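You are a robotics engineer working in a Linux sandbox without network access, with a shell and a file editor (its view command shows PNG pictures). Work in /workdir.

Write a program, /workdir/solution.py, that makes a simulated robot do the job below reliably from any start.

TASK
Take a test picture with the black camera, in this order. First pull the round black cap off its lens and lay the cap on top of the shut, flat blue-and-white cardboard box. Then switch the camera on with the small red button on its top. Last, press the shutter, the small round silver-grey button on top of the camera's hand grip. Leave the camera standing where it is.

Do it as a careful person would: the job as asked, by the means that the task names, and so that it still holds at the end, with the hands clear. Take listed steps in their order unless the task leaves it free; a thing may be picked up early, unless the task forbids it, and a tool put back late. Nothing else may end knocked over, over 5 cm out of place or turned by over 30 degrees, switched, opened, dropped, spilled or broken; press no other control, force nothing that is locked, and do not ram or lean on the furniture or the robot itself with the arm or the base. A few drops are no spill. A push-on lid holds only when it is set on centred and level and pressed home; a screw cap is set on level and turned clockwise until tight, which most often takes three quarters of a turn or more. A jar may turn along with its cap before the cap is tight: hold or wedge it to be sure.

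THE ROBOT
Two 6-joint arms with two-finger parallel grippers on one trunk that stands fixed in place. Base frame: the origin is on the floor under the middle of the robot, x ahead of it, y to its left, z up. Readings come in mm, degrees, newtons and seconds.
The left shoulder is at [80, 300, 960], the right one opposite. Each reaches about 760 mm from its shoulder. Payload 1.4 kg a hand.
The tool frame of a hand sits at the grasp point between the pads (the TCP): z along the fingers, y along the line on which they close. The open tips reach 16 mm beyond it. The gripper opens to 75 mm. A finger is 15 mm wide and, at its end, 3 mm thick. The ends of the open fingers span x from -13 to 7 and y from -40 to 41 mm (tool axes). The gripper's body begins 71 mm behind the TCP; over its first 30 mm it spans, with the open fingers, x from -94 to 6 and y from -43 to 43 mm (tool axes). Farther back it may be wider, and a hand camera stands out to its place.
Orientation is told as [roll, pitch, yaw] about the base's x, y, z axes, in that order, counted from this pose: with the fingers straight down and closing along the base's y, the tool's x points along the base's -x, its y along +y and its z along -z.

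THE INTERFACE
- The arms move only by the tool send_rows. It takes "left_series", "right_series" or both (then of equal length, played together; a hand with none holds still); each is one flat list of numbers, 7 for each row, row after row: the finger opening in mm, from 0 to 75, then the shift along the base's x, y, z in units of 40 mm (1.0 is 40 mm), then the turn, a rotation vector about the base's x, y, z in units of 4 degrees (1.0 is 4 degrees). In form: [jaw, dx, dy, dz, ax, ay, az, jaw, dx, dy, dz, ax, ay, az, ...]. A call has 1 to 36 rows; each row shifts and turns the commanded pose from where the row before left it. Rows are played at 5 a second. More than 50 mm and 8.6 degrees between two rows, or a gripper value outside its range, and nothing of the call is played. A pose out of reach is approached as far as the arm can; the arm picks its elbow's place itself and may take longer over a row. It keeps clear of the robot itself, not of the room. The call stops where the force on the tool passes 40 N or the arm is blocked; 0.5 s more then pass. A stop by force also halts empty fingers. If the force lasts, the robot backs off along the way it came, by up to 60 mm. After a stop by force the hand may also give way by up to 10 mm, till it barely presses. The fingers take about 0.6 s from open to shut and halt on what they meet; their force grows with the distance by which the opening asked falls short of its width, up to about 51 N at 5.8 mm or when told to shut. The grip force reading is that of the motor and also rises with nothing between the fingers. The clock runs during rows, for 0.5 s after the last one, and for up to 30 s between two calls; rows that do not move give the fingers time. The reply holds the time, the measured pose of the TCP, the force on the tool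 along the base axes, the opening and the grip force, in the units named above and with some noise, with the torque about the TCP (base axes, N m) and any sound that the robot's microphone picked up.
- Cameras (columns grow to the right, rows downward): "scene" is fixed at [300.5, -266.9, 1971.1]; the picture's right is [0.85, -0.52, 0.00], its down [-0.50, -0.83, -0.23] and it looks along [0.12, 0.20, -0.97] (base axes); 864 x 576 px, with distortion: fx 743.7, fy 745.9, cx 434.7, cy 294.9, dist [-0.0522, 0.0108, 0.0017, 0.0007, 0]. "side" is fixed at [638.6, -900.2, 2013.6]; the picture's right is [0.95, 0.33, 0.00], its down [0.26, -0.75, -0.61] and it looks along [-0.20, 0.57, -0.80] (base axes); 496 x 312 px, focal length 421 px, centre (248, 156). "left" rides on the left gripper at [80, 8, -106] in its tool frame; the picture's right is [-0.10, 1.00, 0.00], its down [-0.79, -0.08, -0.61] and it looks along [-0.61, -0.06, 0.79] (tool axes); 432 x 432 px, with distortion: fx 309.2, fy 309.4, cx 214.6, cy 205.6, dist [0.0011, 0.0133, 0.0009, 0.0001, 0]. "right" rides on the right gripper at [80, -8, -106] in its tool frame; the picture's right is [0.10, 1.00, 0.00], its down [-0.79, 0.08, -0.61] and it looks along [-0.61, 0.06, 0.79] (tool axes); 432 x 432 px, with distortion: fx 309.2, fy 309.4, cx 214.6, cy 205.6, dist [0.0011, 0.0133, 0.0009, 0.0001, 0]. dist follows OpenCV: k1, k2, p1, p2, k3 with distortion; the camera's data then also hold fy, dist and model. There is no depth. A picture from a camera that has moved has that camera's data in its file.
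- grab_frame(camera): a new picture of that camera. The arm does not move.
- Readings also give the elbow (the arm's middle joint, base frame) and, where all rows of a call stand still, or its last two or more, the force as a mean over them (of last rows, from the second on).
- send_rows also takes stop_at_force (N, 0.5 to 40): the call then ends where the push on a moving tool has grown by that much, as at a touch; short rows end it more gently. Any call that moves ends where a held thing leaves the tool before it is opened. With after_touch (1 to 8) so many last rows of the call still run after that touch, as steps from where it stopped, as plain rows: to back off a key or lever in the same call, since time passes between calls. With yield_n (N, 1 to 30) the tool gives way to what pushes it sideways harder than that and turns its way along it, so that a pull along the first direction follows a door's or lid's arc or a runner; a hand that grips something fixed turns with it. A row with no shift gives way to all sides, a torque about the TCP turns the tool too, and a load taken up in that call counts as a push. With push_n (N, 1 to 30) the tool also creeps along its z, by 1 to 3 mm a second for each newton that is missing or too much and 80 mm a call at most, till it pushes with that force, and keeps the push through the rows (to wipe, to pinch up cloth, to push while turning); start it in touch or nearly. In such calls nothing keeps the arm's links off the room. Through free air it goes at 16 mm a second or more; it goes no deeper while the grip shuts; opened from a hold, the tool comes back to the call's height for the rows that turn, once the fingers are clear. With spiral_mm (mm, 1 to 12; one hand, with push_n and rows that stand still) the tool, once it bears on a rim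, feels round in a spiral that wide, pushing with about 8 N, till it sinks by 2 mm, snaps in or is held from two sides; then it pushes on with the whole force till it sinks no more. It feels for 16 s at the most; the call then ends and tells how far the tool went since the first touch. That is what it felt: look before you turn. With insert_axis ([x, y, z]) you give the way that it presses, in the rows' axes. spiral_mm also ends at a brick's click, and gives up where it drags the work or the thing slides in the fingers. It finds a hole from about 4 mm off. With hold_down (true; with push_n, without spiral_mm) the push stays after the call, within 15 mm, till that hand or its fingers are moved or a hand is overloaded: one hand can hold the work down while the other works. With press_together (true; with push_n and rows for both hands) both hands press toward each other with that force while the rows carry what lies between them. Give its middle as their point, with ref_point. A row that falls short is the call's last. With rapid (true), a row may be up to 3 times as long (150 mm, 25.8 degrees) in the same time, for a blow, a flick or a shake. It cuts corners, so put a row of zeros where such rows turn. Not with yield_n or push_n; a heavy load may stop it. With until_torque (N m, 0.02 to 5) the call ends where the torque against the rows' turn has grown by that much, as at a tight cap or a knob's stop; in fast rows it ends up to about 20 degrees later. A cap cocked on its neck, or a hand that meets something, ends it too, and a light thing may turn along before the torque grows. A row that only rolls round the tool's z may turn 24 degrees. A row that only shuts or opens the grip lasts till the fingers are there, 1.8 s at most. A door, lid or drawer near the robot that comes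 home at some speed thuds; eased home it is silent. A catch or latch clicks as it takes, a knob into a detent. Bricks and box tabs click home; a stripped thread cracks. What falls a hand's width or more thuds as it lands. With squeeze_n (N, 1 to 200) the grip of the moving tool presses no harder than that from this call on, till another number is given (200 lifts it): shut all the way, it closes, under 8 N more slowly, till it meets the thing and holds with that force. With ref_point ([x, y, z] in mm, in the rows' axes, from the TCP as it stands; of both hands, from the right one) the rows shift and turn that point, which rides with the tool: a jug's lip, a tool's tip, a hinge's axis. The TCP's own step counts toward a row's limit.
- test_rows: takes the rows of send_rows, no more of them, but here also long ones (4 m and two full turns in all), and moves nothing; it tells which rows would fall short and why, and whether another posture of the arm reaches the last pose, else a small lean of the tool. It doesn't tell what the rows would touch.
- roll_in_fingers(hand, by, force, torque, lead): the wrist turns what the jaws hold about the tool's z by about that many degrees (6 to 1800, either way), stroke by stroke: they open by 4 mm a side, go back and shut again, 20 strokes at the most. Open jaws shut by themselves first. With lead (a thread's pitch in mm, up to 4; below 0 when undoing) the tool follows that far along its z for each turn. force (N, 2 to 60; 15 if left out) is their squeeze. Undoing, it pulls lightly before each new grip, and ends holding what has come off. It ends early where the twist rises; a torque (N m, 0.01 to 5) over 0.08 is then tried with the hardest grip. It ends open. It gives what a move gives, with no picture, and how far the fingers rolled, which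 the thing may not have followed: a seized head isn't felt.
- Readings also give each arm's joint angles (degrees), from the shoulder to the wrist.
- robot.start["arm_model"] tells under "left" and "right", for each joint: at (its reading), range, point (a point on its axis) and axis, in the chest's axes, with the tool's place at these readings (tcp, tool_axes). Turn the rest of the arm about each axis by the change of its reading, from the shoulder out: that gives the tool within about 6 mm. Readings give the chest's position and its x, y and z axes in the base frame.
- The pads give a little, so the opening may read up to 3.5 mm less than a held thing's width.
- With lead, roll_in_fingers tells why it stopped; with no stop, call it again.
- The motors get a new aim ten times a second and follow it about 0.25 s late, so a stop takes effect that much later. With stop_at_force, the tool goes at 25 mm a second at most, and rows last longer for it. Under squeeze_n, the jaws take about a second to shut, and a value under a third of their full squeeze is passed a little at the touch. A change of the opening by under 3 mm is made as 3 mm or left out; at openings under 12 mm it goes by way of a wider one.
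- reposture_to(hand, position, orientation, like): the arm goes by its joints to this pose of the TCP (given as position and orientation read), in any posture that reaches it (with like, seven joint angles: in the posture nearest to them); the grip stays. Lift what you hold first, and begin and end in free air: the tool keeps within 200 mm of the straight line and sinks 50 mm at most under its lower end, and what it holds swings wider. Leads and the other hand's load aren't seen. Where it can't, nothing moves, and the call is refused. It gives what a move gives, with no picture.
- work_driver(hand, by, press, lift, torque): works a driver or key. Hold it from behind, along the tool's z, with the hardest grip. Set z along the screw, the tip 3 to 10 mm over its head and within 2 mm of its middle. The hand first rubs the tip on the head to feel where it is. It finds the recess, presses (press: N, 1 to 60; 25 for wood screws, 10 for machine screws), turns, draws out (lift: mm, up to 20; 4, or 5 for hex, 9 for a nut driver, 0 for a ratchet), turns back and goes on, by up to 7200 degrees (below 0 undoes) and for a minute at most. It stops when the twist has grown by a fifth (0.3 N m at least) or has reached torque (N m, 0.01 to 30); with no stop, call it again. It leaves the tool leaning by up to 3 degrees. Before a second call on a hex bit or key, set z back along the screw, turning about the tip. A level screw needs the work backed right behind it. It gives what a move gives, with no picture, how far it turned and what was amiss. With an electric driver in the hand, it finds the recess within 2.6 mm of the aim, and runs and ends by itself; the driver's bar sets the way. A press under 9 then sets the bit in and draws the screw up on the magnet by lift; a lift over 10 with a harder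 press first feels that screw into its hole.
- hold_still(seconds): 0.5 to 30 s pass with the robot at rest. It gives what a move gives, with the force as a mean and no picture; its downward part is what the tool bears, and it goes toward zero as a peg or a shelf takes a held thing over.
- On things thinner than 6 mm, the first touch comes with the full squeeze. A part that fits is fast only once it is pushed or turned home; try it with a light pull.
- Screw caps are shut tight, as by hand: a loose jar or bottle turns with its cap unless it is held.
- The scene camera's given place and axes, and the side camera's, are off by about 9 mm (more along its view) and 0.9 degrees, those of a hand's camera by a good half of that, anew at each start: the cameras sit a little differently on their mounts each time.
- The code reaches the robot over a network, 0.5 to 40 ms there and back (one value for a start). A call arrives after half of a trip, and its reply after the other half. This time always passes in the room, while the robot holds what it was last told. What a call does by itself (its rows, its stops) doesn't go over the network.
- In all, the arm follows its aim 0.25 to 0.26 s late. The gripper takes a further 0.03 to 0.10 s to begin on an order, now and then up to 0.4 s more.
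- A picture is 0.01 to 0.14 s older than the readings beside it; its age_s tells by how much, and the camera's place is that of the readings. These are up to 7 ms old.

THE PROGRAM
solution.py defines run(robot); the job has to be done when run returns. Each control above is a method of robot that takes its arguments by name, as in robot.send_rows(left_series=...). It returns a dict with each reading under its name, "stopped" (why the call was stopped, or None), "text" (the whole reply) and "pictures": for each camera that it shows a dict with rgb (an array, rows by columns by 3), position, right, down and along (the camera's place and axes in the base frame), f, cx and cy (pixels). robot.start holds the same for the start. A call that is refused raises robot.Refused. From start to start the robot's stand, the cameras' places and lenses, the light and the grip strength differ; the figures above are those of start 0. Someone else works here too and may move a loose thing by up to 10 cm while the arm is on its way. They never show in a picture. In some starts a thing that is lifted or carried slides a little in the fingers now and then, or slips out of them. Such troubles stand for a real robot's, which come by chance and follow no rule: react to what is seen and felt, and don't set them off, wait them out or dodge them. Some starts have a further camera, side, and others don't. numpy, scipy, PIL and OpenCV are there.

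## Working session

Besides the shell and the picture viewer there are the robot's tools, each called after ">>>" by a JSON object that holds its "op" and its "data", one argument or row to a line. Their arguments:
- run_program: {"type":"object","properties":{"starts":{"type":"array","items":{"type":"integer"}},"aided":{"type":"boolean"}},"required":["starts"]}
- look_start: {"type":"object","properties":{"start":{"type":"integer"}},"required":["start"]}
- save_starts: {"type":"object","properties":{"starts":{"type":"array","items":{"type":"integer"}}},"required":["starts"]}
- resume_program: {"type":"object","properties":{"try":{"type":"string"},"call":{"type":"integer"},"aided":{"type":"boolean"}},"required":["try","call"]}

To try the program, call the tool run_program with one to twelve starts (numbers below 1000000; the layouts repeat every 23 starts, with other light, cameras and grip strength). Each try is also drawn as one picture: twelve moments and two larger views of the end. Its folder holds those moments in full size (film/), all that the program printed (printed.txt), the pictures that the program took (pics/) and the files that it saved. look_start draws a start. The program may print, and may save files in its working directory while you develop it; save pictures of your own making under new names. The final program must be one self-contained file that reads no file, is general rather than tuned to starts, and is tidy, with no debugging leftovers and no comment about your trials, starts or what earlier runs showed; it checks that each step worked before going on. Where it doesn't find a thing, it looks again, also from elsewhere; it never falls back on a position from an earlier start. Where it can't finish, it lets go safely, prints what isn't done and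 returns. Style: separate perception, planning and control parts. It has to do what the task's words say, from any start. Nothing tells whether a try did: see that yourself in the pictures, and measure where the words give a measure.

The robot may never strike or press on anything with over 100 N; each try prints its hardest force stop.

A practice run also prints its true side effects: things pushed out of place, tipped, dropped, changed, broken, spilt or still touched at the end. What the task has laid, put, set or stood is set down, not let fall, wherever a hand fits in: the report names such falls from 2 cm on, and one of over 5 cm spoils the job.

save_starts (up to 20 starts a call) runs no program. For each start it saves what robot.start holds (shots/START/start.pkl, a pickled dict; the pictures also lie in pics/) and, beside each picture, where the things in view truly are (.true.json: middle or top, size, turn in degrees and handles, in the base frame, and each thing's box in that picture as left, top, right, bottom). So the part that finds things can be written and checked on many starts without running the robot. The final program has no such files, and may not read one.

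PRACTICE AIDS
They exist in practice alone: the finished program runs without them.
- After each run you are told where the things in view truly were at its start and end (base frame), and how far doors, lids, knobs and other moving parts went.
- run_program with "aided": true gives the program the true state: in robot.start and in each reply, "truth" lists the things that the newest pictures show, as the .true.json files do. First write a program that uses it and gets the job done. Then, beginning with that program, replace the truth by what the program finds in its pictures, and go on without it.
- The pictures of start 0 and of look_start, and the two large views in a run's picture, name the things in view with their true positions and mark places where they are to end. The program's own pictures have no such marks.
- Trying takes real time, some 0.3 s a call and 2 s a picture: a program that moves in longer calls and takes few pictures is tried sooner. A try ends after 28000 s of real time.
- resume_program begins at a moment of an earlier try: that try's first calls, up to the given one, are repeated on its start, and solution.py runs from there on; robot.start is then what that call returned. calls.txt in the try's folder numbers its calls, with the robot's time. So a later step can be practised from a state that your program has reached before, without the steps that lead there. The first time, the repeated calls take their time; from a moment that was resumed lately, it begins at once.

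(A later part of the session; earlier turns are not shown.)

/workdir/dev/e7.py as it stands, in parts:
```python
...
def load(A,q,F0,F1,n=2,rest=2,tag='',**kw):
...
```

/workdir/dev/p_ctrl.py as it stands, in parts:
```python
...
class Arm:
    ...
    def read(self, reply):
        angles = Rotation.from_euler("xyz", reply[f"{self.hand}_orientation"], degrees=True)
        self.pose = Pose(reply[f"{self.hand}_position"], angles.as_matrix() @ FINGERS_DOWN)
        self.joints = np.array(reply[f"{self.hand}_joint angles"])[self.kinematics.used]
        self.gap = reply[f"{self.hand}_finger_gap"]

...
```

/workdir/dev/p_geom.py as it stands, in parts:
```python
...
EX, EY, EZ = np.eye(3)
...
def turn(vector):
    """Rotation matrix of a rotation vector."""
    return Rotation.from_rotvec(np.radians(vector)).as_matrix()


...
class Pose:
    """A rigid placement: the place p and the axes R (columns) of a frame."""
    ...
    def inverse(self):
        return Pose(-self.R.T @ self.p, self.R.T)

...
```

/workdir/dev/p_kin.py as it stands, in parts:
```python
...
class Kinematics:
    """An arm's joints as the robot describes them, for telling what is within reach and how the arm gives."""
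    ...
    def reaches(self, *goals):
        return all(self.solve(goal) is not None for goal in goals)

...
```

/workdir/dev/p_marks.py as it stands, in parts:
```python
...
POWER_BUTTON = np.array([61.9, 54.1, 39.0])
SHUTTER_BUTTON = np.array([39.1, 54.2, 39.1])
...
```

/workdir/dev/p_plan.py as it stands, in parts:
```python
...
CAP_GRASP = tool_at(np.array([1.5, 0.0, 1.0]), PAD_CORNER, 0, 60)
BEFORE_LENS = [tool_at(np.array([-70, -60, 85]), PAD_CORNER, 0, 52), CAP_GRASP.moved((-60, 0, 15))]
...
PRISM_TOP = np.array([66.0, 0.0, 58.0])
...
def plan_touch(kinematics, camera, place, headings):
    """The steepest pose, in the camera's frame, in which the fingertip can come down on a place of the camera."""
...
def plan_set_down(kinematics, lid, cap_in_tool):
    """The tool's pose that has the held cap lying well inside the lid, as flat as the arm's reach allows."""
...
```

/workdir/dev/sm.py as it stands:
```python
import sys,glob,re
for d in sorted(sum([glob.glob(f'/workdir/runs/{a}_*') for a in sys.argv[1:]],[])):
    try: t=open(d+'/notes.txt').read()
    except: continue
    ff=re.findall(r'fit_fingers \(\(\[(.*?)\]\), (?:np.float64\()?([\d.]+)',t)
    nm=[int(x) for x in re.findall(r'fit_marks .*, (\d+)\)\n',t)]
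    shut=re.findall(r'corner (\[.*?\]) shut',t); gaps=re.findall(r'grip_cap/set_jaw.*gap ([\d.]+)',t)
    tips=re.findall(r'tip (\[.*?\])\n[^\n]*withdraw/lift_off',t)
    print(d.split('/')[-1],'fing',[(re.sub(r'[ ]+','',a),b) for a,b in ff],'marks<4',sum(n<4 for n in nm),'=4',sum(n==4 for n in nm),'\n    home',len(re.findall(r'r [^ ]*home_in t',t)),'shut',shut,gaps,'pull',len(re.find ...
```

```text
truly, at the start (base frame, mm): lens focus ring middle [407.0, 38.0, 937.0], turned to 0.0 degrees (shut 0.0, open 90.0); camera box middle [494.0, -364.0, 918.0], turned -104.0 degrees; camera power button middle [447.0, 92.0, 973.0], slid to -0.0 (shut 0.0, open 2.0); shutter button middle [424.0, 92.0, 973.0], slid to -0.0 (shut 0.0, open 2.0); washer power button middle [327.0, -326.0, 768.0], slid to -0.0 (shut 0.0, open 2.0); start button middle [327.0, -289.0, 756.0], slid to -0.0 (shut 0.0, open 2.0); rinse button middle [327.0, -246.0, 754.0], slid to -0.0 (shut 0.0, open 2.0); program dial middle [319.0, -411.0, 771.0], turned to 0.0 degrees (shut 0.0, open 324.0); soak button middle [327.0, -209.0, 754.0], slid to -0.0 (shut 0.0, open 2.0); hot button middle [327.0, -172.0, 754.0], slid to -0.0 (shut 0.0, open 2.0); latte mug middle [421.0, -157.0, 964.0], turned 166.0 degrees; camera box lid middle [494.0, -364.0, 939.0], turned to -0.0 degrees (shut 0.0, open 150.0); lens cap middle [385.0, 38.0, 937.0], turned -90.0 degrees; camera battery middle [474.0, 89.0, 962.0], turned -90.0 degrees; tea mug middle [491.0, -102.0, 954.0], turned 167.0 degrees; camera middle [451.0, 40.0, 948.0], turned -90.0 degrees
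truly, at the end (base frame, mm): lens focus ring middle [407.0, 38.0, 937.0], turned to 0.0 degrees (shut 0.0, open 90.0); camera box middle [494.0, -364.0, 918.0], turned -104.0 degrees; camera power button middle [447.0, 92.0, 973.0], slid to -0.0 (shut 0.0, open 2.0); shutter button middle [424.0, 92.0, 973.0], slid to -0.0 (shut 0.0, open 2.0); latte mug middle [421.0, -157.0, 964.0], turned 166.0 degrees; lens cap middle [471.0, -359.0, 944.0], turned 141.0 degrees; camera battery middle [475.0, 89.0, 962.0], turned -90.0 degrees; camera box lid middle [494.0, -364.0, 939.0], turned to -0.0 degrees (shut 0.0, open 150.0); tea mug middle [491.0, -102.0, 954.0], turned 167.0 degrees; camera middle [451.0, 40.0, 948.0], turned -90.0 degrees; mode dial middle [462.0, -4.0, 978.0], turned to 0.0 degrees (shut 0.0, open 200.0); washer power button middle [327.0, -326.0, 768.0], slid to -0.0 (shut 0.0, open 2.0); fryer timer dial middle [656.0, -304.0, 1192.0], turned to 0.0 degrees (shut 0.0, open 300.0); left heat dial middle [662.0, -196.0, 1192.0], turned to 0.0 degrees (shut 0.0, open 300.0); tumbler middle [620.0, 110.0, 946.0], turned -90.0 degrees; left fryer drawer middle [678.0, -241.0, 992.0], slid to 0.0 (shut 0.0, open 200.0)
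truly, parts that move: lens focus ring turns from 0 (shut) to 90 (open) degrees: 0 at the start, 0 to 0 on the way, 0 at the end; camera power button slides from 0 (shut) to 2 (open) mm: -0 at the start, -0 to 2 on the way, -0 at the end; shutter button slides from 0 (shut) to 2 (open) mm: -0 at the start, -0 to 2 on the way, -0 at the end; washer power button slides from 0 (shut) to 2 (open) mm: -0 at the start, -0 to -0 on the way, -0 at the end; start button slides from 0 (shut) to 2 (open) mm: -0 at the start, -0 to -0 on the way, -0 at the end; rinse button slides from 0 (shut) to 2 (open) mm: -0 at the start, -0 to -0 on the way, -0 at the end; program dial turns from 0 (shut) to 324 (open) degrees: 0 at the start, 0 to 0 on the way, 0 at the end; soak button slides from 0 (shut) to 2 (open) mm: -0 at the start, -0 to -0 on the way, -0 at the end
Done: the cap lies on the box, and the power button and the shutter have each clicked.

start 70: the program ran to its end; ended at 166 s after 113 calls; force stops 0; side effects: none; picture: runs/024_start70/film.png
truly, at the start (base frame, mm): lens focus ring middle [457.0, -62.0, 937.0], turned to 0.0 degrees (shut 0.0, open 90.0); camera box middle [544.0, -464.0, 918.0], turned -104.0 degrees; camera power button middle [497.0, -8.0, 973.0], slid to -0.0 (shut 0.0, open 2.0); shutter button middle [474.0, -8.0, 973.0], slid to -0.0 (shut 0.0, open 2.0); soak button middle [377.0, -309.0, 754.0], slid to -0.0 (shut 0.0, open 2.0); hot button middle [377.0, -272.0, 754.0], slid to -0.0 (shut 0.0, open 2.0); rinse button middle [377.0, -346.0, 754.0], slid to -0.0 (shut 0.0, open 2.0); start button middle [377.0, -389.0, 756.0], slid to -0.0 (shut 0.0, open 2.0); washer power button middle [377.0, -426.0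, 768.0], slid to -0.0 (shut 0.0, open 2.0); latte mug middle [471.0, -257.0, 964.0], turned 166.0 degrees; program dial middle [369.0, -511.0, 771.0], turned to 0.0 degrees (shut 0.0, open 324.0); soap drawer middle [442.0, -96.0, 791.0], slid to 0.0 (shut 0.0, open 190.0); tea mug middle [541.0, -202.0, 954.0], turned 167.0 degrees; lens cap middle [435.0, -62.0, 937.0], turned -90.0 degrees; camera box lid middle [544.0, -464.0, 939.0], turned to -0.0 degrees (shut 0.0, open 150.0); mode dial middle [512.0, -104.0, 978.0], turned to 0.0 degrees (shut 0.0, open 200.0)
truly, at the end (base frame, mm): lens focus ring middle [457.0, -62.0, 937.0], turned to 0.0 degrees (shut 0.0, open 90.0); camera box middle [544.0, -464.0, 918.0], turned -104.0 degrees; camera power button middle [497.0, -8.0, 973.0], slid to -0.0 (shut 0.0, open 2.0); shutter button middle [474.0, -8.0, 973.0], slid to -0.0 (shut 0.0, open 2.0); latte mug middle [471.0, -257.0, 964.0], turned 166.0 degrees; mode dial middle [512.0, -104.0, 978.0], turned to 0.0 degrees (shut 0.0, open 200.0); tea mug middle [541.0, -202.0, 954.0], turned 167.0 degrees; camera middle [501.0, -60.0, 948.0], turned -90.0 degrees; lens cap middle [522.0, -456.0, 944.0], turned 132.0 degrees; camera battery middle [525.0, -11.0, 962.0], turned -90.0 degrees; camera box lid middle [544.0, -464.0, 939.0], turned to -0.0 degrees (shut 0.0, open 150.0); hot button middle [377.0, -272.0, 754.0], slid to -0.0 (shut 0.0, open 2.0); soak button middle [377.0, -309.0, 754.0], slid to -0.0 (shut 0.0, open 2.0); soap drawer middle [442.0, -96.0, 791.0], slid to 0.0 (shut 0.0, open 190.0); rinse button middle [377.0, -346.0, 754.0], slid to -0.0 (shut 0.0, open 2.0); start button middle [377.0, -389.0, 756.0], slid to -0.0 (shut 0.0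, open 2.0)
truly, parts that move: lens focus ring turns from 0 (shut) to 90 (open) degrees: 0 at the start, 0 to 0 on the way, 0 at the end; camera power button slides from 0 (shut) to 2 (open) mm: -0 at the start, -0 to 2 on the way, -0 at the end; shutter button slides from 0 (shut) to 2 (open) mm: -0 at the start, -0 to 2 on the way, -0 at the end; soak button slides from 0 (shut) to 2 (open) mm: -0 at the start, -0 to -0 on the way, -0 at the end; hot button slides from 0 (shut) to 2 (open) mm: -0 at the start, -0 to -0 on the way, -0 at the end; rinse button slides from 0 (shut) to 2 (open) mm: -0 at the start, -0 to -0 on the way, -0 at the end; start button slides from 0 (shut) to 2 (open) mm: -0 at the start, -0 to -0 on the way, -0 at the end; washer power button slides from 0 (shut) to 2 (open) mm: -0 at the start, -0 to -0 on the way, -0 at the end
Done: the cap lies on the box, and the power button and the shutter have each clicked.

start 71: the program ran to its end; ended at 168 s after 116 calls; force stops 0; side effects: none; picture: runs/024_start71/film.png
truly, at the start (base frame, mm): lens focus ring middle [457.0, -12.0, 937.0], turned to 0.0 degrees (shut 0.0, open 90.0); camera box middle [544.0, -414.0, 918.0], turned -104.0 degrees; camera power button middle [497.0, 42.0, 973.0], slid to -0.0 (shut 0.0, open 2.0); shutter button middle [474.0, 42.0, 973.0], slid to -0.0 (shut 0.0, open 2.0); rinse button middle [377.0, -296.0, 754.0], slid to -0.0 (shut 0.0, open 2.0); start button middle [377.0, -339.0, 756.0], slid to -0.0 (shut 0.0, open 2.0); soak button middle [377.0, -259.0, 754.0], slid to -0.0 (shut 0.0, open 2.0); washer power button middle [377.0, -376.0, 768.0], slid to -0.0 (shut 0.0, open 2.0); hot button middle [377.0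, -222.0, 754.0], slid to -0.0 (shut 0.0, open 2.0); program dial middle [369.0, -461.0, 771.0], turned to 0.0 degrees (shut 0.0, open 324.0); latte mug middle [471.0, -207.0, 964.0], turned 166.0 degrees; camera box lid middle [544.0, -414.0, 939.0], turned to -0.0 degrees (shut 0.0, open 150.0); tea mug middle [541.0, -152.0, 954.0], turned 167.0 degrees; soap drawer middle [442.0, -46.0, 791.0], slid to 0.0 (shut 0.0, open 190.0); lens cap middle [435.0, -12.0, 937.0], turned -90.0 degrees; mode dial middle [512.0, -54.0, 978.0], turned to 0.0 degrees (shut 0.0, open 200.0)
truly, at the end (base frame, mm): lens focus ring middle [457.0, -12.0, 937.0], turned to 0.0 degrees (shut 0.0, open 90.0); camera box middle [547.0, -415.0, 918.0], turned -104.0 degrees; camera power button middle [497.0, 42.0, 973.0], slid to -0.0 (shut 0.0, open 2.0); shutter button middle [474.0, 42.0, 973.0], slid to -0.0 (shut 0.0, open 2.0); latte mug middle [471.0, -207.0, 964.0], turned 166.0 degrees; tea mug middle [541.0, -152.0, 954.0], turned 167.0 degrees; mode dial middle [512.0, -54.0, 978.0], turned to 0.0 degrees (shut 0.0, open 200.0); lens cap middle [515.0, -414.0, 944.0], turned 136.0 degrees; camera battery middle [525.0, 39.0, 962.0], turned -90.0 degrees; camera box lid middle [547.0, -415.0, 939.0], turned to -0.0 degrees (shut 0.0, open 150.0); camera middle [501.0, -10.0, 948.0], turned -90.0 degrees; soak button middle [377.0, -259.0, 754.0], slid to -0.0 (shut 0.0, open 2.0); hot button middle [377.0, -222.0, 754.0], slid to -0.0 (shut 0.0, open 2.0); rinse button middle [377.0, -296.0, 754.0], slid to -0.0 (shut 0.0, open 2.0); washer power button middle [377.0, -376.0, 768.0], slid to -0.0 (shut 0.0, open 2.0); start button middle [377.0, -339.0, 756.0], slid to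 -0.0 (shut 0.0, open 2.0)
truly, parts that move: lens focus ring turns from 0 (shut) to 90 (open) degrees: 0 at the start, 0 to 0 on the way, 0 at the end; camera power button slides from 0 (shut) to 2 (open) mm: -0 at the start, -0 to 2 on the way, -0 at the end; shutter button slides from 0 (shut) to 2 (open) mm: -0 at the start, -0 to 2 on the way, -0 at the end; rinse button slides from 0 (shut) to 2 (open) mm: -0 at the start, -0 to -0 on the way, -0 at the end; start button slides from 0 (shut) to 2 (open) mm: -0 at the start, -0 to -0 on the way, -0 at the end; soak button slides from 0 (shut) to 2 (open) mm: -0 at the start, -0 to -0 on the way, -0 at the end; washer power button slides from 0 (shut) to 2 (open) mm: -0 at the start, -0 to -0 on the way, -0 at the end; hot button slides from 0 (shut) to 2 (open) mm: -0 at the start, -0 to -0 on the way, -0 at the end
Done: the cap lies on the box, and the power button and the shutter have each clicked.

start 72: the program ran to its end; ended at 157 s after 116 calls; force stops 0; side effects: none; picture: runs/024_start72/film.png
truly, at the start (base frame, mm): lens focus ring middle [407.0, 38.0, 937.0], turned to 0.0 degrees (shut 0.0, open 90.0); camera box middle [494.0, -364.0, 918.0], turned -104.0 degrees; camera power button middle [447.0, 92.0, 973.0], slid to -0.0 (shut 0.0, open 2.0); shutter button middle [424.0, 92.0, 973.0], slid to -0.0 (shut 0.0, open 2.0); washer power button middle [327.0, -326.0, 768.0], slid to -0.0 (shut 0.0, open 2.0); start button middle [327.0, -289.0, 756.0], slid to -0.0 (shut 0.0, open 2.0); rinse button middle [327.0, -246.0, 754.0], slid to -0.0 (shut 0.0, open 2.0); soak button middle [327.0, -209.0, 754.0], slid to -0.0 (shut 0.0, open 2.0); program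 dial middle [319.0, -411.0, 771.0], turned to 0.0 degrees (shut 0.0, open 324.0); hot button middle [327.0, -172.0, 754.0], slid to -0.0 (shut 0.0, open 2.0); latte mug middle [421.0, -157.0, 964.0], turned 166.0 degrees; camera box lid middle [494.0, -364.0, 939.0], turned to -0.0 degrees (shut 0.0, open 150.0); lens cap middle [385.0, 38.0, 937.0], turned -90.0 degrees; camera battery middle [474.0, 89.0, 962.0], turned -90.0 degrees; tea mug middle [491.0, -102.0, 954.0], turned 167.0 degrees; camera middle [451.0, 40.0, 948.0], turned -90.0 degrees
truly, at the end (base frame, mm): lens focus ring middle [407.0, 38.0, 937.0], turned to 0.0 degrees (shut 0.0, open 90.0); camera box middle [494.0, -364.0, 918.0], turned -104.0 degrees; camera power button middle [447.0, 92.0, 973.0], slid to -0.0 (shut 0.0, open 2.0); shutter button middle [424.0, 92.0, 973.0], slid to -0.0 (shut 0.0, open 2.0); latte mug middle [421.0, -157.0, 964.0], turned 166.0 degrees; lens cap middle [470.0, -358.0, 944.0], turned 143.0 degrees; camera battery middle [475.0, 89.0, 962.0], turned -90.0 degrees; camera box lid middle [494.0, -364.0, 939.0], turned to -0.0 degrees (shut 0.0, open 150.0); tea mug middle [491.0, -102.0, 954.0], turned 167.0 degrees; camera middle [451.0, 40.0, 948.0], turned -90.0 degrees; mode dial middle [462.0, -4.0, 978.0], turned to 0.0 degrees (shut 0.0, open 200.0); fryer timer dial middle [656.0, -304.0, 1192.0], turned to 0.0 degrees (shut 0.0, open 300.0); left heat dial middle [662.0, -196.0, 1192.0], turned to 0.0 degrees (shut 0.0, open 300.0); program dial middle [319.0, -411.0, 771.0], turned to 0.0 degrees (shut 0.0, open 324.0); tumbler middle [620.0, 110.0, 946.0], turned -90.0 degrees; left fryer drawer middle [678.0, -241.0, 992.0], slid to 0.0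 (shut 0.0, open 200.0)
truly, parts that move: lens focus ring turns from 0 (shut) to 90 (open) degrees: 0 at the start, 0 to 0.1 on the way, 0 at the end; camera power button slides from 0 (shut) to 2 (open) mm: -0 at the start, -0 to 2 on the way, -0 at the end; shutter button slides from 0 (shut) to 2 (open) mm: -0 at the start, -0 to 2 on the way, -0 at the end; washer power button slides from 0 (shut) to 2 (open) mm: -0 at the start, -0 to -0 on the way, -0 at the end; start button slides from 0 (shut) to 2 (open) mm: -0 at the start, -0 to -0 on the way, -0 at the end; rinse button slides from 0 (shut) to 2 (open) mm: -0 at the start, -0 to -0 on the way, -0 at the end; soak button slides from 0 (shut) to 2 (open) mm: -0 at the start, -0 to -0 on the way, -0 at the end; program dial turns from 0 (shut) to 324 (open) degrees: 0 at the start, 0 to 0 on the way, 0 at the end
Done: the cap lies on the box, and the power button and the shutter have each clicked.

start 73: the program ran to its end; ended at 169 s after 117 calls; force stops 0; side effects: none; picture: runs/024_start73/film.png
truly, at the start (base frame, mm): lens focus ring middle [457.0, -62.0, 937.0], turned to 0.0 degrees (shut 0.0, open 90.0); camera box middle [544.0, -464.0, 918.0], turned -104.0 degrees; camera power button middle [497.0, -8.0, 973.0], slid to -0.0 (shut 0.0, open 2.0); shutter button middle [474.0, -8.0, 973.0], slid to -0.0 (shut 0.0, open 2.0); soak button middle [377.0, -309.0, 754.0], slid to -0.0 (shut 0.0, open 2.0); hot button middle [377.0, -272.0, 754.0], slid to -0.0 (shut 0.0, open 2.0); rinse button middle [377.0, -346.0, 754.0], slid to -0.0 (shut 0.0, open 2.0); start button middle [377.0, -389.0, 756.0], slid to -0.0 (shut 0.0, open 2.0); washer power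 button middle [377.0, -426.0, 768.0], slid to -0.0 (shut 0.0, open 2.0); latte mug middle [471.0, -257.0, 964.0], turned 166.0 degrees; program dial middle [369.0, -511.0, 771.0], turned to 0.0 degrees (shut 0.0, open 324.0); soap drawer middle [442.0, -96.0, 791.0], slid to 0.0 (shut 0.0, open 190.0); tea mug middle [541.0, -202.0, 954.0], turned 167.0 degrees; lens cap middle [435.0, -62.0, 937.0], turned -90.0 degrees; camera box lid middle [544.0, -464.0, 939.0], turned to -0.0 degrees (shut 0.0, open 150.0); mode dial middle [512.0, -104.0, 978.0], turned to 0.0 degrees (shut 0.0, open 200.0)
truly, at the end (base frame, mm): lens focus ring middle [457.0, -63.0, 937.0], turned to 0.0 degrees (shut 0.0, open 90.0); camera box middle [546.0, -463.0, 918.0], turned -104.0 degrees; camera power button middle [497.0, -8.0, 973.0], slid to -0.0 (shut 0.0, open 2.0); shutter button middle [474.0, -8.0, 973.0], slid to -0.0 (shut 0.0, open 2.0); latte mug middle [471.0, -257.0, 964.0], turned 166.0 degrees; mode dial middle [513.0, -104.0, 978.0], turned to 0.0 degrees (shut 0.0, open 200.0); tea mug middle [541.0, -202.0, 954.0], turned 167.0 degrees; camera middle [501.0, -60.0, 948.0], turned -90.0 degrees; lens cap middle [519.0, -461.0, 944.0], turned 129.0 degrees; camera battery middle [525.0, -11.0, 962.0], turned -90.0 degrees; camera box lid middle [546.0, -463.0, 939.0], turned to -0.0 degrees (shut 0.0, open 150.0); soap drawer middle [442.0, -96.0, 791.0], slid to 0.0 (shut 0.0, open 190.0); left heat dial middle [712.0, -296.0, 1192.0], turned to 0.0 degrees (shut 0.0, open 300.0); program dial middle [369.0, -511.0, 771.0], turned to 0.0 degrees (shut 0.0, open 324.0); fryer timer dial middle [706.0, -404.0, 1192.0], turned to 0.0 degrees (shut 0.0, open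 300.0); left fryer drawer middle [728.0, -341.0, 992.0], slid to 0.0 (shut 0.0, open 200.0)
truly, parts that move: lens focus ring turns from 0 (shut) to 90 (open) degrees: 0 at the start, 0 to 0 on the way, 0 at the end; camera power button slides from 0 (shut) to 2 (open) mm: -0 at the start, -0 to 2 on the way, -0 at the end; shutter button slides from 0 (shut) to 2 (open) mm: -0 at the start, -0 to 2 on the way, -0 at the end; soak button slides from 0 (shut) to 2 (open) mm: -0 at the start, -0 to -0 on the way, -0 at the end; hot button slides from 0 (shut) to 2 (open) mm: -0 at the start, -0 to -0 on the way, -0 at the end; rinse button slides from 0 (shut) to 2 (open) mm: -0 at the start, -0 to -0 on the way, -0 at the end; start button slides from 0 (shut) to 2 (open) mm: -0 at the start, -0 to -0 on the way, -0 at the end; washer power button slides from 0 (shut) to 2 (open) mm: -0 at the start, -0 to -0 on the way, -0 at the end
Done: the cap lies on the box, and the power button and the shutter have each clicked.

start 74: the program ran to its end; ended at 166 s after 117 calls; force stops 0; side effects: none; picture: runs/024_start74/film.png
truly, at the start (base frame, mm): lens focus ring middle [457.0, -12.0, 937.0], turned to 0.0 degrees (shut 0.0, open 90.0); camera box middle [544.0, -414.0, 918.0], turned -104.0 degrees; camera power button middle [497.0, 42.0, 973.0], slid to -0.0 (shut 0.0, open 2.0); shutter button middle [474.0, 42.0, 973.0], slid to -0.0 (shut 0.0, open 2.0); rinse button middle [377.0, -296.0, 754.0], slid to -0.0 (shut 0.0, open 2.0); start button middle [377.0, -339.0, 756.0], slid to -0.0 (shut 0.0, open 2.0); soak button middle [377.0, -259.0, 754.0], slid to -0.0 (shut 0.0, open 2.0); washer power button middle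 [377.0, -376.0, 768.0], slid to -0.0 (shut 0.0, open 2.0); hot button middle [377.0, -222.0, 754.0], slid to -0.0 (shut 0.0, open 2.0); program dial middle [369.0, -461.0, 771.0], turned to 0.0 degrees (shut 0.0, open 324.0); latte mug middle [471.0, -207.0, 964.0], turned 166.0 degrees; camera box lid middle [544.0, -414.0, 939.0], turned to -0.0 degrees (shut 0.0, open 150.0); tea mug middle [541.0, -152.0, 954.0], turned 167.0 degrees; soap drawer middle [442.0, -46.0, 791.0], slid to 0.0 (shut 0.0, open 190.0); lens cap middle [435.0, -12.0, 937.0], turned -90.0 degrees; mode dial middle [512.0, -54.0, 978.0], turned to 0.0 degrees (shut 0.0, open 200.0)
truly, at the end (base frame, mm): lens focus ring middle [457.0, -12.0, 937.0], turned to 0.0 degrees (shut 0.0, open 90.0); camera box middle [544.0, -414.0, 918.0], turned -104.0 degrees; camera power button middle [497.0, 42.0, 973.0], slid to -0.0 (shut 0.0, open 2.0); shutter button middle [474.0, 42.0, 973.0], slid to -0.0 (shut 0.0, open 2.0); latte mug middle [471.0, -207.0, 964.0], turned 166.0 degrees; tea mug middle [541.0, -152.0, 954.0], turned 167.0 degrees; mode dial middle [512.0, -54.0, 978.0], turned to 0.0 degrees (shut 0.0, open 200.0); lens cap middle [513.0, -410.0, 944.0], turned 136.0 degrees; camera battery middle [524.0, 39.0, 962.0], turned -90.0 degrees; camera box lid middle [544.0, -414.0, 939.0], turned to -0.0 degrees (shut 0.0, open 150.0); camera middle [501.0, -10.0, 948.0], turned -90.0 degrees; soap drawer middle [442.0, -46.0, 791.0], slid to 0.0 (shut 0.0, open 190.0); left heat dial middle [712.0, -246.0, 1192.0], turned to 0.0 degrees (shut 0.0, open 300.0); program dial middle [369.0, -461.0, 771.0], turned to 0.0 degrees (shut 0.0, open 324.0); fryer timer dial middle [706.0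, -354.0, 1192.0], turned to 0.0 degrees (shut 0.0, open 300.0); tumbler middle [670.0, 60.0, 946.0], turned -90.0 degrees
truly, parts that move: lens focus ring turns from 0 (shut) to 90 (open) degrees: 0 at the start, 0 to 0 on the way, 0 at the end; camera power button slides from 0 (shut) to 2 (open) mm: -0 at the start, -0 to 2 on the way, -0 at the end; shutter button slides from 0 (shut) to 2 (open) mm: -0 at the start, -0 to 2 on the way, -0 at the end; rinse button slides from 0 (shut) to 2 (open) mm: -0 at the start, -0 to -0 on the way, -0 at the end; start button slides from 0 (shut) to 2 (open) mm: -0 at the start, -0 to -0 on the way, -0 at the end; soak button slides from 0 (shut) to 2 (open) mm: -0 at the start, -0 to -0 on the way, -0 at the end; washer power button slides from 0 (shut) to 2 (open) mm: -0 at the start, -0 to -0 on the way, -0 at the end; hot button slides from 0 (shut) to 2 (open) mm: -0 at the start, -0 to -0 on the way, -0 at the end
Done: the cap lies on the box, and the power button and the shutter have each clicked.

start 75: the program ran to its end; ended at 158 s after 116 calls; force stops 0; side effects: none; picture: runs/024_start75/film.png
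truly, at the start (base frame, mm): lens focus ring middle [407.0, 38.0, 937.0], turned to 0.0 degrees (shut 0.0, open 90.0); camera box middle [494.0, -364.0, 918.0], turned -104.0 degrees; camera power button middle [447.0, 92.0, 973.0], slid to -0.0 (shut 0.0, open 2.0); shutter button middle [424.0, 92.0, 973.0], slid to -0.0 (shut 0.0, open 2.0); washer power button middle [327.0, -326.0, 768.0], slid to -0.0 (shut 0.0, open 2.0); start button middle [327.0, -289.0, 756.0], slid to -0.0 (shut 0.0, open 2.0); rinse button middle [327.0, -246.0, 754.0], slid to -0.0 (shut 0.0, open 2.0); program dial middle [319.0, -411.0, 771.0], turned to 0.0 degrees (shut 0.0, open 324.0); soak button middle [327.0, -209.0, 754.0], slid to -0.0 (shut 0.0, open 2.0); hot button middle [327.0, -172.0, 754.0], slid to -0.0 (shut 0.0, open 2.0); latte mug middle [421.0, -157.0, 964.0], turned 166.0 degrees; camera box lid middle [494.0, -364.0, 939.0], turned to -0.0 degrees (shut 0.0, open 150.0); lens cap middle [385.0, 38.0, 937.0], turned -90.0 degrees; camera battery middle [474.0, 89.0, 962.0], turned -90.0 degrees; tea mug middle [491.0, -102.0, 954.0], turned 167.0 degrees; camera middle [451.0, 40.0, 948.0], turned -90.0 degrees
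truly, at the end (base frame, mm): lens focus ring middle [407.0, 38.0, 937.0], turned to 0.2 degrees (shut 0.0, open 90.0); camera box middle [494.0, -364.0, 918.0], turned -104.0 degrees; camera power button middle [447.0, 92.0, 973.0], slid to -0.0 (shut 0.0, open 2.0); shutter button middle [424.0, 92.0, 973.0], slid to -0.0 (shut 0.0, open 2.0); latte mug middle [421.0, -157.0, 964.0], turned 166.0 degrees; lens cap middle [473.0, -353.0, 944.0], turned 145.0 degrees; camera box lid middle [494.0, -364.0, 939.0], turned to -0.0 degrees (shut 0.0, open 150.0); camera battery middle [475.0, 89.0, 962.0], turned -90.0 degrees; tea mug middle [491.0, -102.0, 954.0], turned 167.0 degrees; camera middle [451.0, 40.0, 948.0], turned -90.0 degrees; mode dial middle [462.0, -4.0, 978.0], turned to 0.0 degrees (shut 0.0, open 200.0); fryer timer dial middle [656.0, -304.0, 1192.0], turned to 0.0 degrees (shut 0.0, open 300.0); left heat dial middle [662.0, -196.0, 1192.0], turned to 0.0 degrees (shut 0.0, open 300.0); program dial middle [319.0, -411.0, 771.0], turned to 0.0 degrees (shut 0.0, open 324.0); tumbler middle [620.0, 110.0, 946.0], turned -90.0 degrees; left fryer drawer middle [678.0, -241.0, 992.0], slid to 0.0 (shut 0.0, open 200.0)
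truly, parts that move: lens focus ring turns from 0 (shut) to 90 (open) degrees: 0 at the start, 0 to 0.2 on the way, 0.2 at the end; camera power button slides from 0 (shut) to 2 (open) mm: -0 at the start, -0 to 2 on the way, -0 at the end; shutter button slides from 0 (shut) to 2 (open) mm: -0 at the start, -0 to 2 on the way, -0 at the end; washer power button slides from 0 (shut) to 2 (open) mm: -0 at the start, -0 to -0 on the way, -0 at the end; start button slides from 0 (shut) to 2 (open) mm: -0 at the start, -0 to -0 on the way, -0 at the end; rinse button slides from 0 (shut) to 2 (open) mm: -0 at the start, -0 to -0 on the way, -0 at the end; program dial turns from 0 (shut) to 324 (open) degrees: 0 at the start, 0 to 0 on the way, 0 at the end; soak button slides from 0 (shut) to 2 (open) mm: -0 at the start, -0 to -0 on the way, -0 at the end
Done: the cap lies on the box, and the power button and the shutter have each clicked.

start 76: the program ran to its end; ended at 176 s after 124 calls; force stops 0; side effects: none; picture: runs/024_start76/film.png
truly, at the start (base frame, mm): lens focus ring middle [457.0, -62.0, 937.0], turned to 0.0 degrees (shut 0.0, open 90.0); camera box middle [544.0, -464.0, 918.0], turned -104.0 degrees; camera power button middle [497.0, -8.0, 973.0], slid to -0.0 (shut 0.0, open 2.0); shutter button middle [474.0, -8.0, 973.0], slid to -0.0 (shut 0.0, open 2.0); soak button middle [377.0, -309.0, 754.0], slid to -0.0 (shut 0.0, open 2.0); hot button middle [377.0, -272.0, 754.0], slid to -0.0 (shut 0.0, open 2.0); rinse button middle [377.0, -346.0, 754.0], slid to -0.0 (shut 0.0, open 2.0); start button middle [377.0, -389.0, 756.0], slid to -0.0 (shut 0.0, open 2.0); washer power button middle [377.0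, -426.0, 768.0], slid to -0.0 (shut 0.0, open 2.0); latte mug middle [472.0, -256.0, 964.0], turned 166.0 degrees; program dial middle [369.0, -511.0, 771.0], turned to 0.0 degrees (shut 0.0, open 324.0); soap drawer middle [442.0, -96.0, 791.0], slid to 0.0 (shut 0.0, open 190.0); tea mug middle [541.0, -202.0, 954.0], turned 167.0 degrees; lens cap middle [435.0, -62.0, 937.0], turned -90.0 degrees; camera box lid middle [544.0, -464.0, 939.0], turned to -0.0 degrees (shut 0.0, open 150.0); mode dial middle [512.0, -104.0, 978.0], turned to 0.0 degrees (shut 0.0, open 200.0)
truly, at the end (base frame, mm): lens focus ring middle [457.0, -62.0, 937.0], turned to 0.1 degrees (shut 0.0, open 90.0); camera box middle [544.0, -464.0, 918.0], turned -104.0 degrees; camera power button middle [497.0, -8.0, 973.0], slid to -0.0 (shut 0.0, open 2.0); shutter button middle [474.0, -8.0, 973.0], slid to -0.0 (shut 0.0, open 2.0); latte mug middle [471.0, -257.0, 964.0], turned 166.0 degrees; mode dial middle [512.0, -104.0, 978.0], turned to 0.0 degrees (shut 0.0, open 200.0); tea mug middle [541.0, -202.0, 954.0], turned 167.0 degrees; camera middle [501.0, -60.0, 948.0], turned -90.0 degrees; lens cap middle [522.0, -461.0, 944.0], turned 131.0 degrees; camera battery middle [525.0, -11.0, 962.0], turned -90.0 degrees; camera box lid middle [544.0, -464.0, 939.0], turned to -0.0 degrees (shut 0.0, open 150.0); soap drawer middle [442.0, -96.0, 791.0], slid to 0.0 (shut 0.0, open 190.0); left heat dial middle [712.0, -296.0, 1192.0], turned to 0.0 degrees (shut 0.0, open 300.0); program dial middle [369.0, -511.0, 771.0], turned to 0.0 degrees (shut 0.0, open 324.0); left fryer drawer middle [728.0, -341.0, 992.0], slid to 0.0 (shut 0.0, open 200.0); fryer timer dial middle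 [706.0, -404.0, 1192.0], turned to 0.0 degrees (shut 0.0, open 300.0)
truly, parts that move: lens focus ring turns from 0 (shut) to 90 (open) degrees: 0 at the start, 0 to 0.1 on the way, 0.1 at the end; camera power button slides from 0 (shut) to 2 (open) mm: -0 at the start, -0 to 2 on the way, -0 at the end; shutter button slides from 0 (shut) to 2 (open) mm: -0 at the start, -0 to 2 on the way, -0 at the end; soak button slides from 0 (shut) to 2 (open) mm: -0 at the start, -0 to -0 on the way, -0 at the end; hot button slides from 0 (shut) to 2 (open) mm: -0 at the start, -0 to -0 on the way, -0 at the end; rinse button slides from 0 (shut) to 2 (open) mm: -0 at the start, -0 to -0 on the way, -0 at the end; start button slides from 0 (shut) to 2 (open) mm: -0 at the start, -0 to -0 on the way, -0 at the end; washer power button slides from 0 (shut) to 2 (open) mm: -0 at the start, -0 to -0 on the way, -0 at the end
Done: the cap lies on the box, and the power button and the shutter have each clicked.

start 77: the program ran to its end; ended at 166 s after 111 calls; force stops 0; side effects: none; picture: runs/024_start77/film.png
truly, at the start (base frame, mm): lens focus ring middle [457.0, -12.0, 937.0], turned to 0.0 degrees (shut 0.0, open 90.0); camera box middle [544.0, -414.0, 918.0], turned -104.0 degrees; camera power button middle [497.0, 42.0, 973.0], slid to -0.0 (shut 0.0, open 2.0); shutter button middle [474.0, 42.0, 973.0], slid to -0.0 (shut 0.0, open 2.0); rinse button middle [377.0, -296.0, 754.0], slid to -0.0 (shut 0.0, open 2.0); start button middle [377.0, -339.0, 756.0], slid to -0.0 (shut 0.0, open 2.0); soak button middle [377.0, -259.0, 754.0], slid to -0.0 (shut 0.0, open 2.0); washer power button middle [377.0, -376.0,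 768.0], slid to -0.0 (shut 0.0, open 2.0); hot button middle [377.0, -222.0, 754.0], slid to -0.0 (shut 0.0, open 2.0); program dial middle [369.0, -461.0, 771.0], turned to 0.0 degrees (shut 0.0, open 324.0); latte mug middle [471.0, -207.0, 964.0], turned 166.0 degrees; camera box lid middle [544.0, -414.0, 939.0], turned to -0.0 degrees (shut 0.0, open 150.0); tea mug middle [541.0, -152.0, 954.0], turned 167.0 degrees; soap drawer middle [442.0, -46.0, 791.0], slid to 0.0 (shut 0.0, open 190.0); lens cap middle [435.0, -12.0, 937.0], turned -90.0 degrees; mode dial middle [512.0, -54.0, 978.0], turned to 0.0 degrees (shut 0.0, open 200.0)
truly, at the end (base frame, mm): lens focus ring middle [457.0, -12.0, 937.0], turned to 0.0 degrees (shut 0.0, open 90.0); camera box middle [545.0, -414.0, 918.0], turned -104.0 degrees; camera power button middle [497.0, 42.0, 973.0], slid to -0.0 (shut 0.0, open 2.0); shutter button middle [474.0, 42.0, 973.0], slid to -0.0 (shut 0.0, open 2.0); latte mug middle [471.0, -207.0, 964.0], turned 166.0 degrees; tea mug middle [541.0, -152.0, 954.0], turned 167.0 degrees; lens cap middle [524.0, -413.0, 944.0], turned 137.0 degrees; mode dial middle [512.0, -54.0, 978.0], turned to 0.0 degrees (shut 0.0, open 200.0); camera box lid middle [545.0, -414.0, 939.0], turned to -0.0 degrees (shut 0.0, open 150.0); camera battery middle [524.0, 39.0, 962.0], turned -90.0 degrees; soak button middle [377.0, -259.0, 754.0], slid to -0.0 (shut 0.0, open 2.0); hot button middle [377.0, -222.0, 754.0], slid to -0.0 (shut 0.0, open 2.0); rinse button middle [377.0, -296.0, 754.0], slid to -0.0 (shut 0.0, open 2.0); camera middle [501.0, -10.0, 948.0], turned -90.0 degrees; soap drawer middle [442.0, -46.0, 791.0], slid to 0.0 (shut 0.0, open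 190.0); program dial middle [369.0, -461.0, 771.0], turned to 0.0 degrees (shut 0.0, open 324.0)
truly, parts that move: lens focus ring turns from 0 (shut) to 90 (open) degrees: 0 at the start, 0 to 0.1 on the way, 0 at the end; camera power button slides from 0 (shut) to 2 (open) mm: -0 at the start, -0 to 2 on the way, -0 at the end; shutter button slides from 0 (shut) to 2 (open) mm: -0 at the start, -0 to 2 on the way, -0 at the end; rinse button slides from 0 (shut) to 2 (open) mm: -0 at the start, -0 to -0 on the way, -0 at the end; start button slides from 0 (shut) to 2 (open) mm: -0 at the start, -0 to -0 on the way, -0 at the end; soak button slides from 0 (shut) to 2 (open) mm: -0 at the start, -0 to -0 on the way, -0 at the end; washer power button slides from 0 (shut) to 2 (open) mm: -0 at the start, -0 to -0 on the way, -0 at the end; hot button slides from 0 (shut) to 2 (open) mm: -0 at the start, -0 to -0 on the way, -0 at the end
Done: the cap lies on the box, and the power button and the shutter have each clicked.
```

```bash
cd /workdir/dev; python3 sm.py 024 | sed 's/  */ /g' | cut -c1-260
```

```text
024_start66 fing [('4.2,2.7,0.2', '0.94'), ('-4.6,-0.1,-1.8', '0.68'), ('-4.8,-0.1,-1.8', '0.69')] marks<4 2 =4 2 
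 home 4 shut ['[2.2 0.1 1.1]'] ['57.8'] pull 6 pop 1 low 10 settle 8 [] clicks ['bear_down', 'bear_down'] 
024_start67 fing [('2.1,0.1,9.7', '0.87'), ('1.3,-1.1,10.4', '0.65'), ('1.2,-1.1,10.5', '0.64')] marks<4 2 =4 3 
 home 4 shut ['[1.5 0. 1.3]'] ['57.7'] pull 6 pop 1 low 10 settle 8 [] clicks ['bear_down', 'bear_down'] 
024_start68 fing [('4.9,3.3,11.2', '0.88'), ('3.9,-1.7,2.', '0.67'), ('3.9,-1.7,2.', '0.71')] marks<4 4 =4 1 
 home 4 shut ['[1.4 0.1 0.5]'] ['57.8'] pull 6 pop 1 low 8 settle 8 [] clicks ['bear_down', 'bear_down'] 
024_start69 fing [('-3.5,5.2,8.6', '0.75'), ('9.9,2.6,-0.5', '0.51'), ('9.9,2.6,-0.5', '0.55')] marks<4 2 =4 1 
 home 5 shut ['[ 2.6 0. -1.1]'] ['57.6'] pull 5 pop 1 low 9 settle 9 [] clicks ['bear_down', 'bear_down'] 
024_start70 fing [('0.7,7.3,-2.3', '0.97'), ('0.7,-5.4,4.', '0.72'), ('0.5,-5.4,4.', '0.71')] marks<4 2 =4 1 
 home 3 shut ['[2.1 0. 2.5]'] ['57.7'] pull 6 pop 1 low 9 settle 8 [] clicks ['bear_down', 'bear_down'] 
024_start71 fing [('-1.6,0.4,2.8', '0.92'), ('0.9,-0.5,3.', '0.62'), ('0.9,-0.5,3.', '0.67')] marks<4 2 =4 0 
 home 4 shut [] ['57.8'] pull 5 pop 1 low 11 settle 9 [] clicks ['bear_down', 'bear_down'] 
024_start72 fing [('0.1,-0.3,-6.4', '0.79'), ('0.2,1.,6.2', '0.5'), ('-0.2,0.5,6.3', '0.56')] marks<4 2 =4 0 
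 home 3 shut ['[2.8 0. 1.1]'] ['57.7'] pull 5 pop 1 low 10 settle 9 [] clicks ['bear_down', 'bear_down'] 
024_start73 fing [('-0.3,-2.5,-3.8', '0.94'), ('-5.9,1.9,12.4', '0.67'), ('-5.8,1.9,12.3', '0.66')] marks<4 2 =4 0 
 home 6 shut ['[ 1.6 0.1 -0.1]'] ['57.9'] pull 6 pop 1 low 9 settle 8 [] clicks ['bear_down', 'bear_down'] 
024_start74 fing [('2.4,1.9,-1.6', '0.92'), ('-2.6,1.5,-5.1', '0.66'), ('-2.7,1.6,-5.1', '0.71')] marks<4 2 =4 0 
 home 7 shut ['[1.7 0.1 0.1]'] ['57.7'] pull 5 pop 1 low 11 settle 8 [] clicks ['bear_down', 'bear_down'] 
024_start75 fing [('-2.,0.2,4.4', '0.76'), ('-0.1,1.6,0.5', '0.48'), ('-0.2,1.7,0.6', '0.57')] marks<4 2 =4 0 
 home 4 shut ['[3.2 0.1 1.4]'] ['57.9'] pull 6 pop 1 low 8 settle 8 [] clicks ['bear_down', 'bear_down'] 
024_start76 fing [('0.6,-1.3,5.3', '0.91'), ('1.7,-6.3,6.4', '0.65'), ('1.8,-6.4,6.4', '0.62')] marks<4 2 =4 0 
 home 8 shut ['[1.7 0. 3.5]'] ['57.8'] pull 5 pop 1 low 8 settle 8 [] clicks ['bear_down', 'bear_down'] 
024_start77 fing [('3.1,-4.8,-5.2', '0.94'), ('3.7,-2.9,-6.7', '0.7'), ('3.6,-3.,-6.6', '0.66')] marks<4 2 =4 0 
 home 3 shut ['[1. 0. 1.4]'] ['57.6'] pull 6 pop 1 low 9 settle 8 [] clicks ['bear_down', 'bear_down'] 
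```

View /workdir/runs/024_start75/film.png

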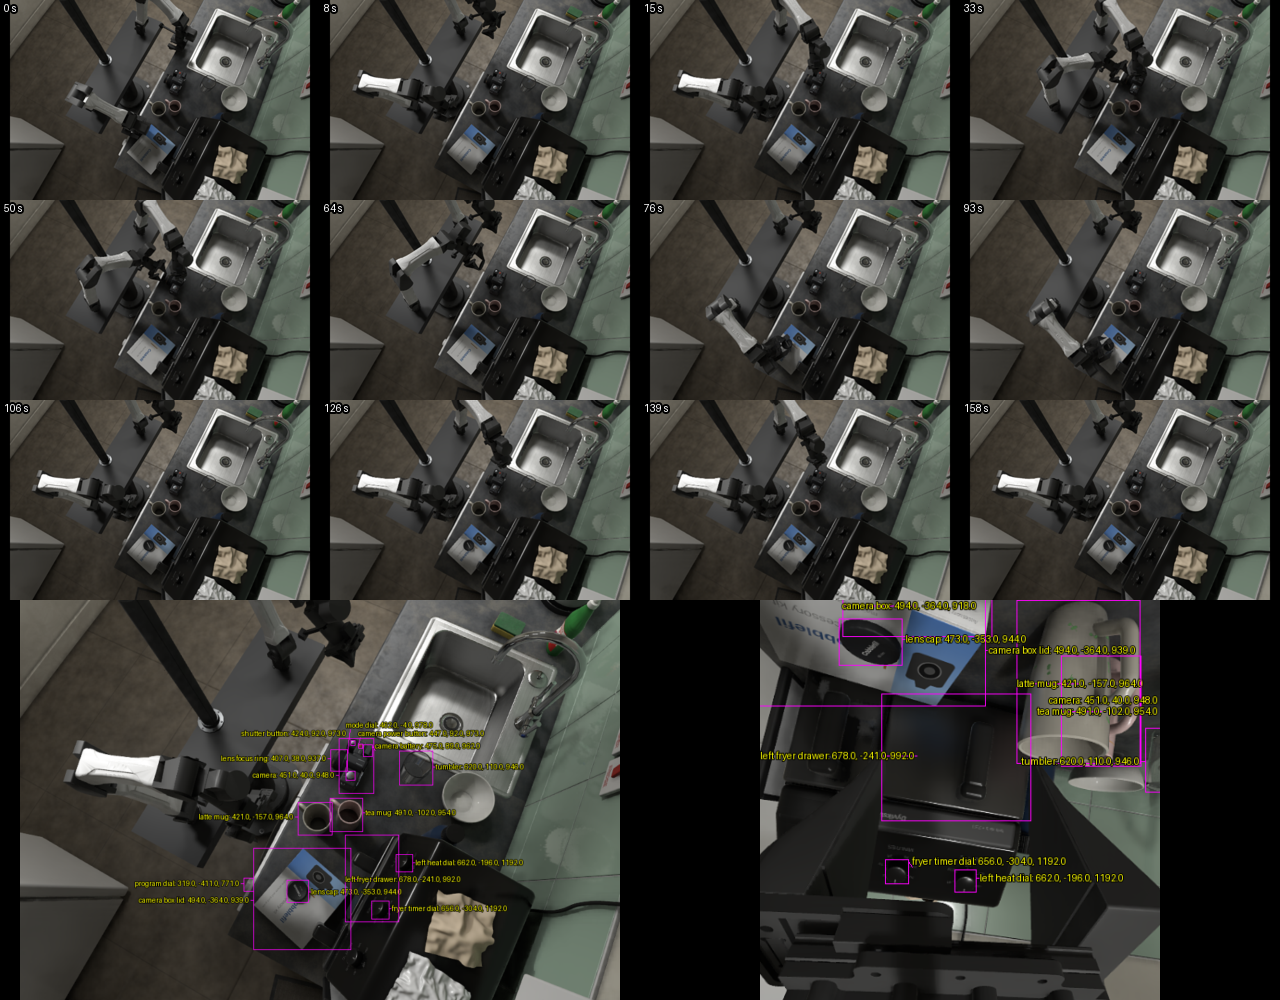

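```bash
cd /workdir/dev; cat > t_tilt.py <<'E'
import re,glob,numpy as np
T=[]
for d in sorted(glob.glob('../runs/02[04]_*')):
    t=open(d+'/notes.txt').read()
    for m in re.finditer(r'fit_marks \(\(\(\[(.*?)\]\), \(\[(.*?)\]\)\), (\d+)\)',t):
        r=np.array(m.group(2).split(),float); n=int(m.group(3))
        if n>=4: T.append((np.hypot(r[0],r[1]),n,d[-11:]))
T.sort(); print(len(T)); print([ (round(a,1),n,d) for a,n,d in T if a<30][-12:]); print(np.percentile([a for a,_,_ in T if a<30],[50,90,99]))
E
python3 t_tilt.py
cat > t_env.py <<'E'
import sys,pickle,itertools
src=''.join(open(f).read() for f in 'p_geom.py p_marks.py p_fing.py p_find.py p_kin.py p_plan.py'.split())
exec(src)
import glob
start=pickle.load(open(sorted(glob.glob('../shots/*/start.pkl'))[0],'rb'))
L,R=Kinematics(start,'left'),Kinematics(start,'right')
for yaw in (-10,0,10):
  print('yaw',yaw)
  for dx in (-100,-50,0,25,50):
    row=[]
    for dy in (-100,-50,0,50,100):
        W=Pose((dx,dy,0),turn(yaw*EZ)); c0=np.array([480,-150,0]); W=Pose(c0+(dx,dy,0),turn(yaw*EZ))@Pose(-c0)
        cam=W@Pose((435,-12,937)); lid=W@Pose((544,-414,940),turn(-14*EZ))
        s=''
        for n,(p,h) in zip('HPS',((PRISM_TOP,(-55,)),(POWER_BUTTON,(-28,-38,-18)),(SHUTTER_BUTTON,(-28,-38,-18)))):
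            try: plan_touch(L,cam,p,h); s+='.'
            except Trouble: s+=n
        s+='.' if R.reaches(cam@CAP_GRASP) else 'G'
        s+='.' if R.reaches(*(cam@b for b in BEFORE_LENS)) else 'B'
        try: plan_set_down(R,lid,CAP_GRASP.inverse()); s+='.'
        except Trouble: s+='L'
        row.append(s)
    print('  dx',dx,row)
E
time python3 t_env.py; grep -n "pic left press" ../runs/024_start75/notes.txt | cut -c1-80
```

```text
yaw -10
  dx -100 ['......', '......', '......', '......', '......']
  dx -50 ['......', '......', '......', '......', '......']
  dx 0 ['H.....', '......', '......', '......', '......']
  dx 25 ['H.....', 'H.....', '......', '......', '......']
  dx 50 ['H.....', 'H.....', 'H.....', '......', '......']
yaw 0
  dx -100 ['......', '......', '......', '......', '......']
  dx -50 ['......', '......', '......', '......', '......']
  dx 0 ['......', '......', '......', '......', '......']
  dx 25 ['......', '......', '......', '......', '......']
  dx 50 ['H.....', '......', '......', '......', '......']
yaw 10
  dx -100 ['......', '......', '......', '......', '......']
  dx -50 ['......', '......', '......', '......', '......']
  dx 0 ['......', '......', '......', '......', '......']
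  dx 25 ['......', '......', '......', '......', '......']
  dx 50 ['......', '......', '......', '......', '......']
129:79   pic left press/reach_over/see_camera  
132:81   pic left press/reach_over/see_camera  
135:83   pic left press/glide_down/tip_from/see_camera  
139:85   pic left press/glide_down/tip_from/see_camera  
143:87   pic left press/glide_down/tip_from/see_camera  
147:89   pic left press/glide_down/tip_from/see_camera  
151:91   pic left press/glide_down/tip_from/see_camera  
162:99   pic left press/reach_over/see_camera  
165:101   pic left press/reach_over/see_camera  
168:103   pic left press/glide_down/tip_from/see_camera  
172:105   pic left press/glide_down/tip_from/see_camera  
176:107   pic left press/glide_down/tip_from/see_camera  
180:109   pic left press/glide_down/tip_from/see_camera  
184:111   pic left press/glide_down/tip_from/see_camera  Traceback (most recent call last):
  File "/workdir/dev/t_tilt.py", line 6, in <module>
    r=np.array(m.group(2).split(),float); n=int(m.group(3))
ValueError: could not convert string to float: ','

real	0m4.958s
user	0m4.937s
sys	0m0.083s
```

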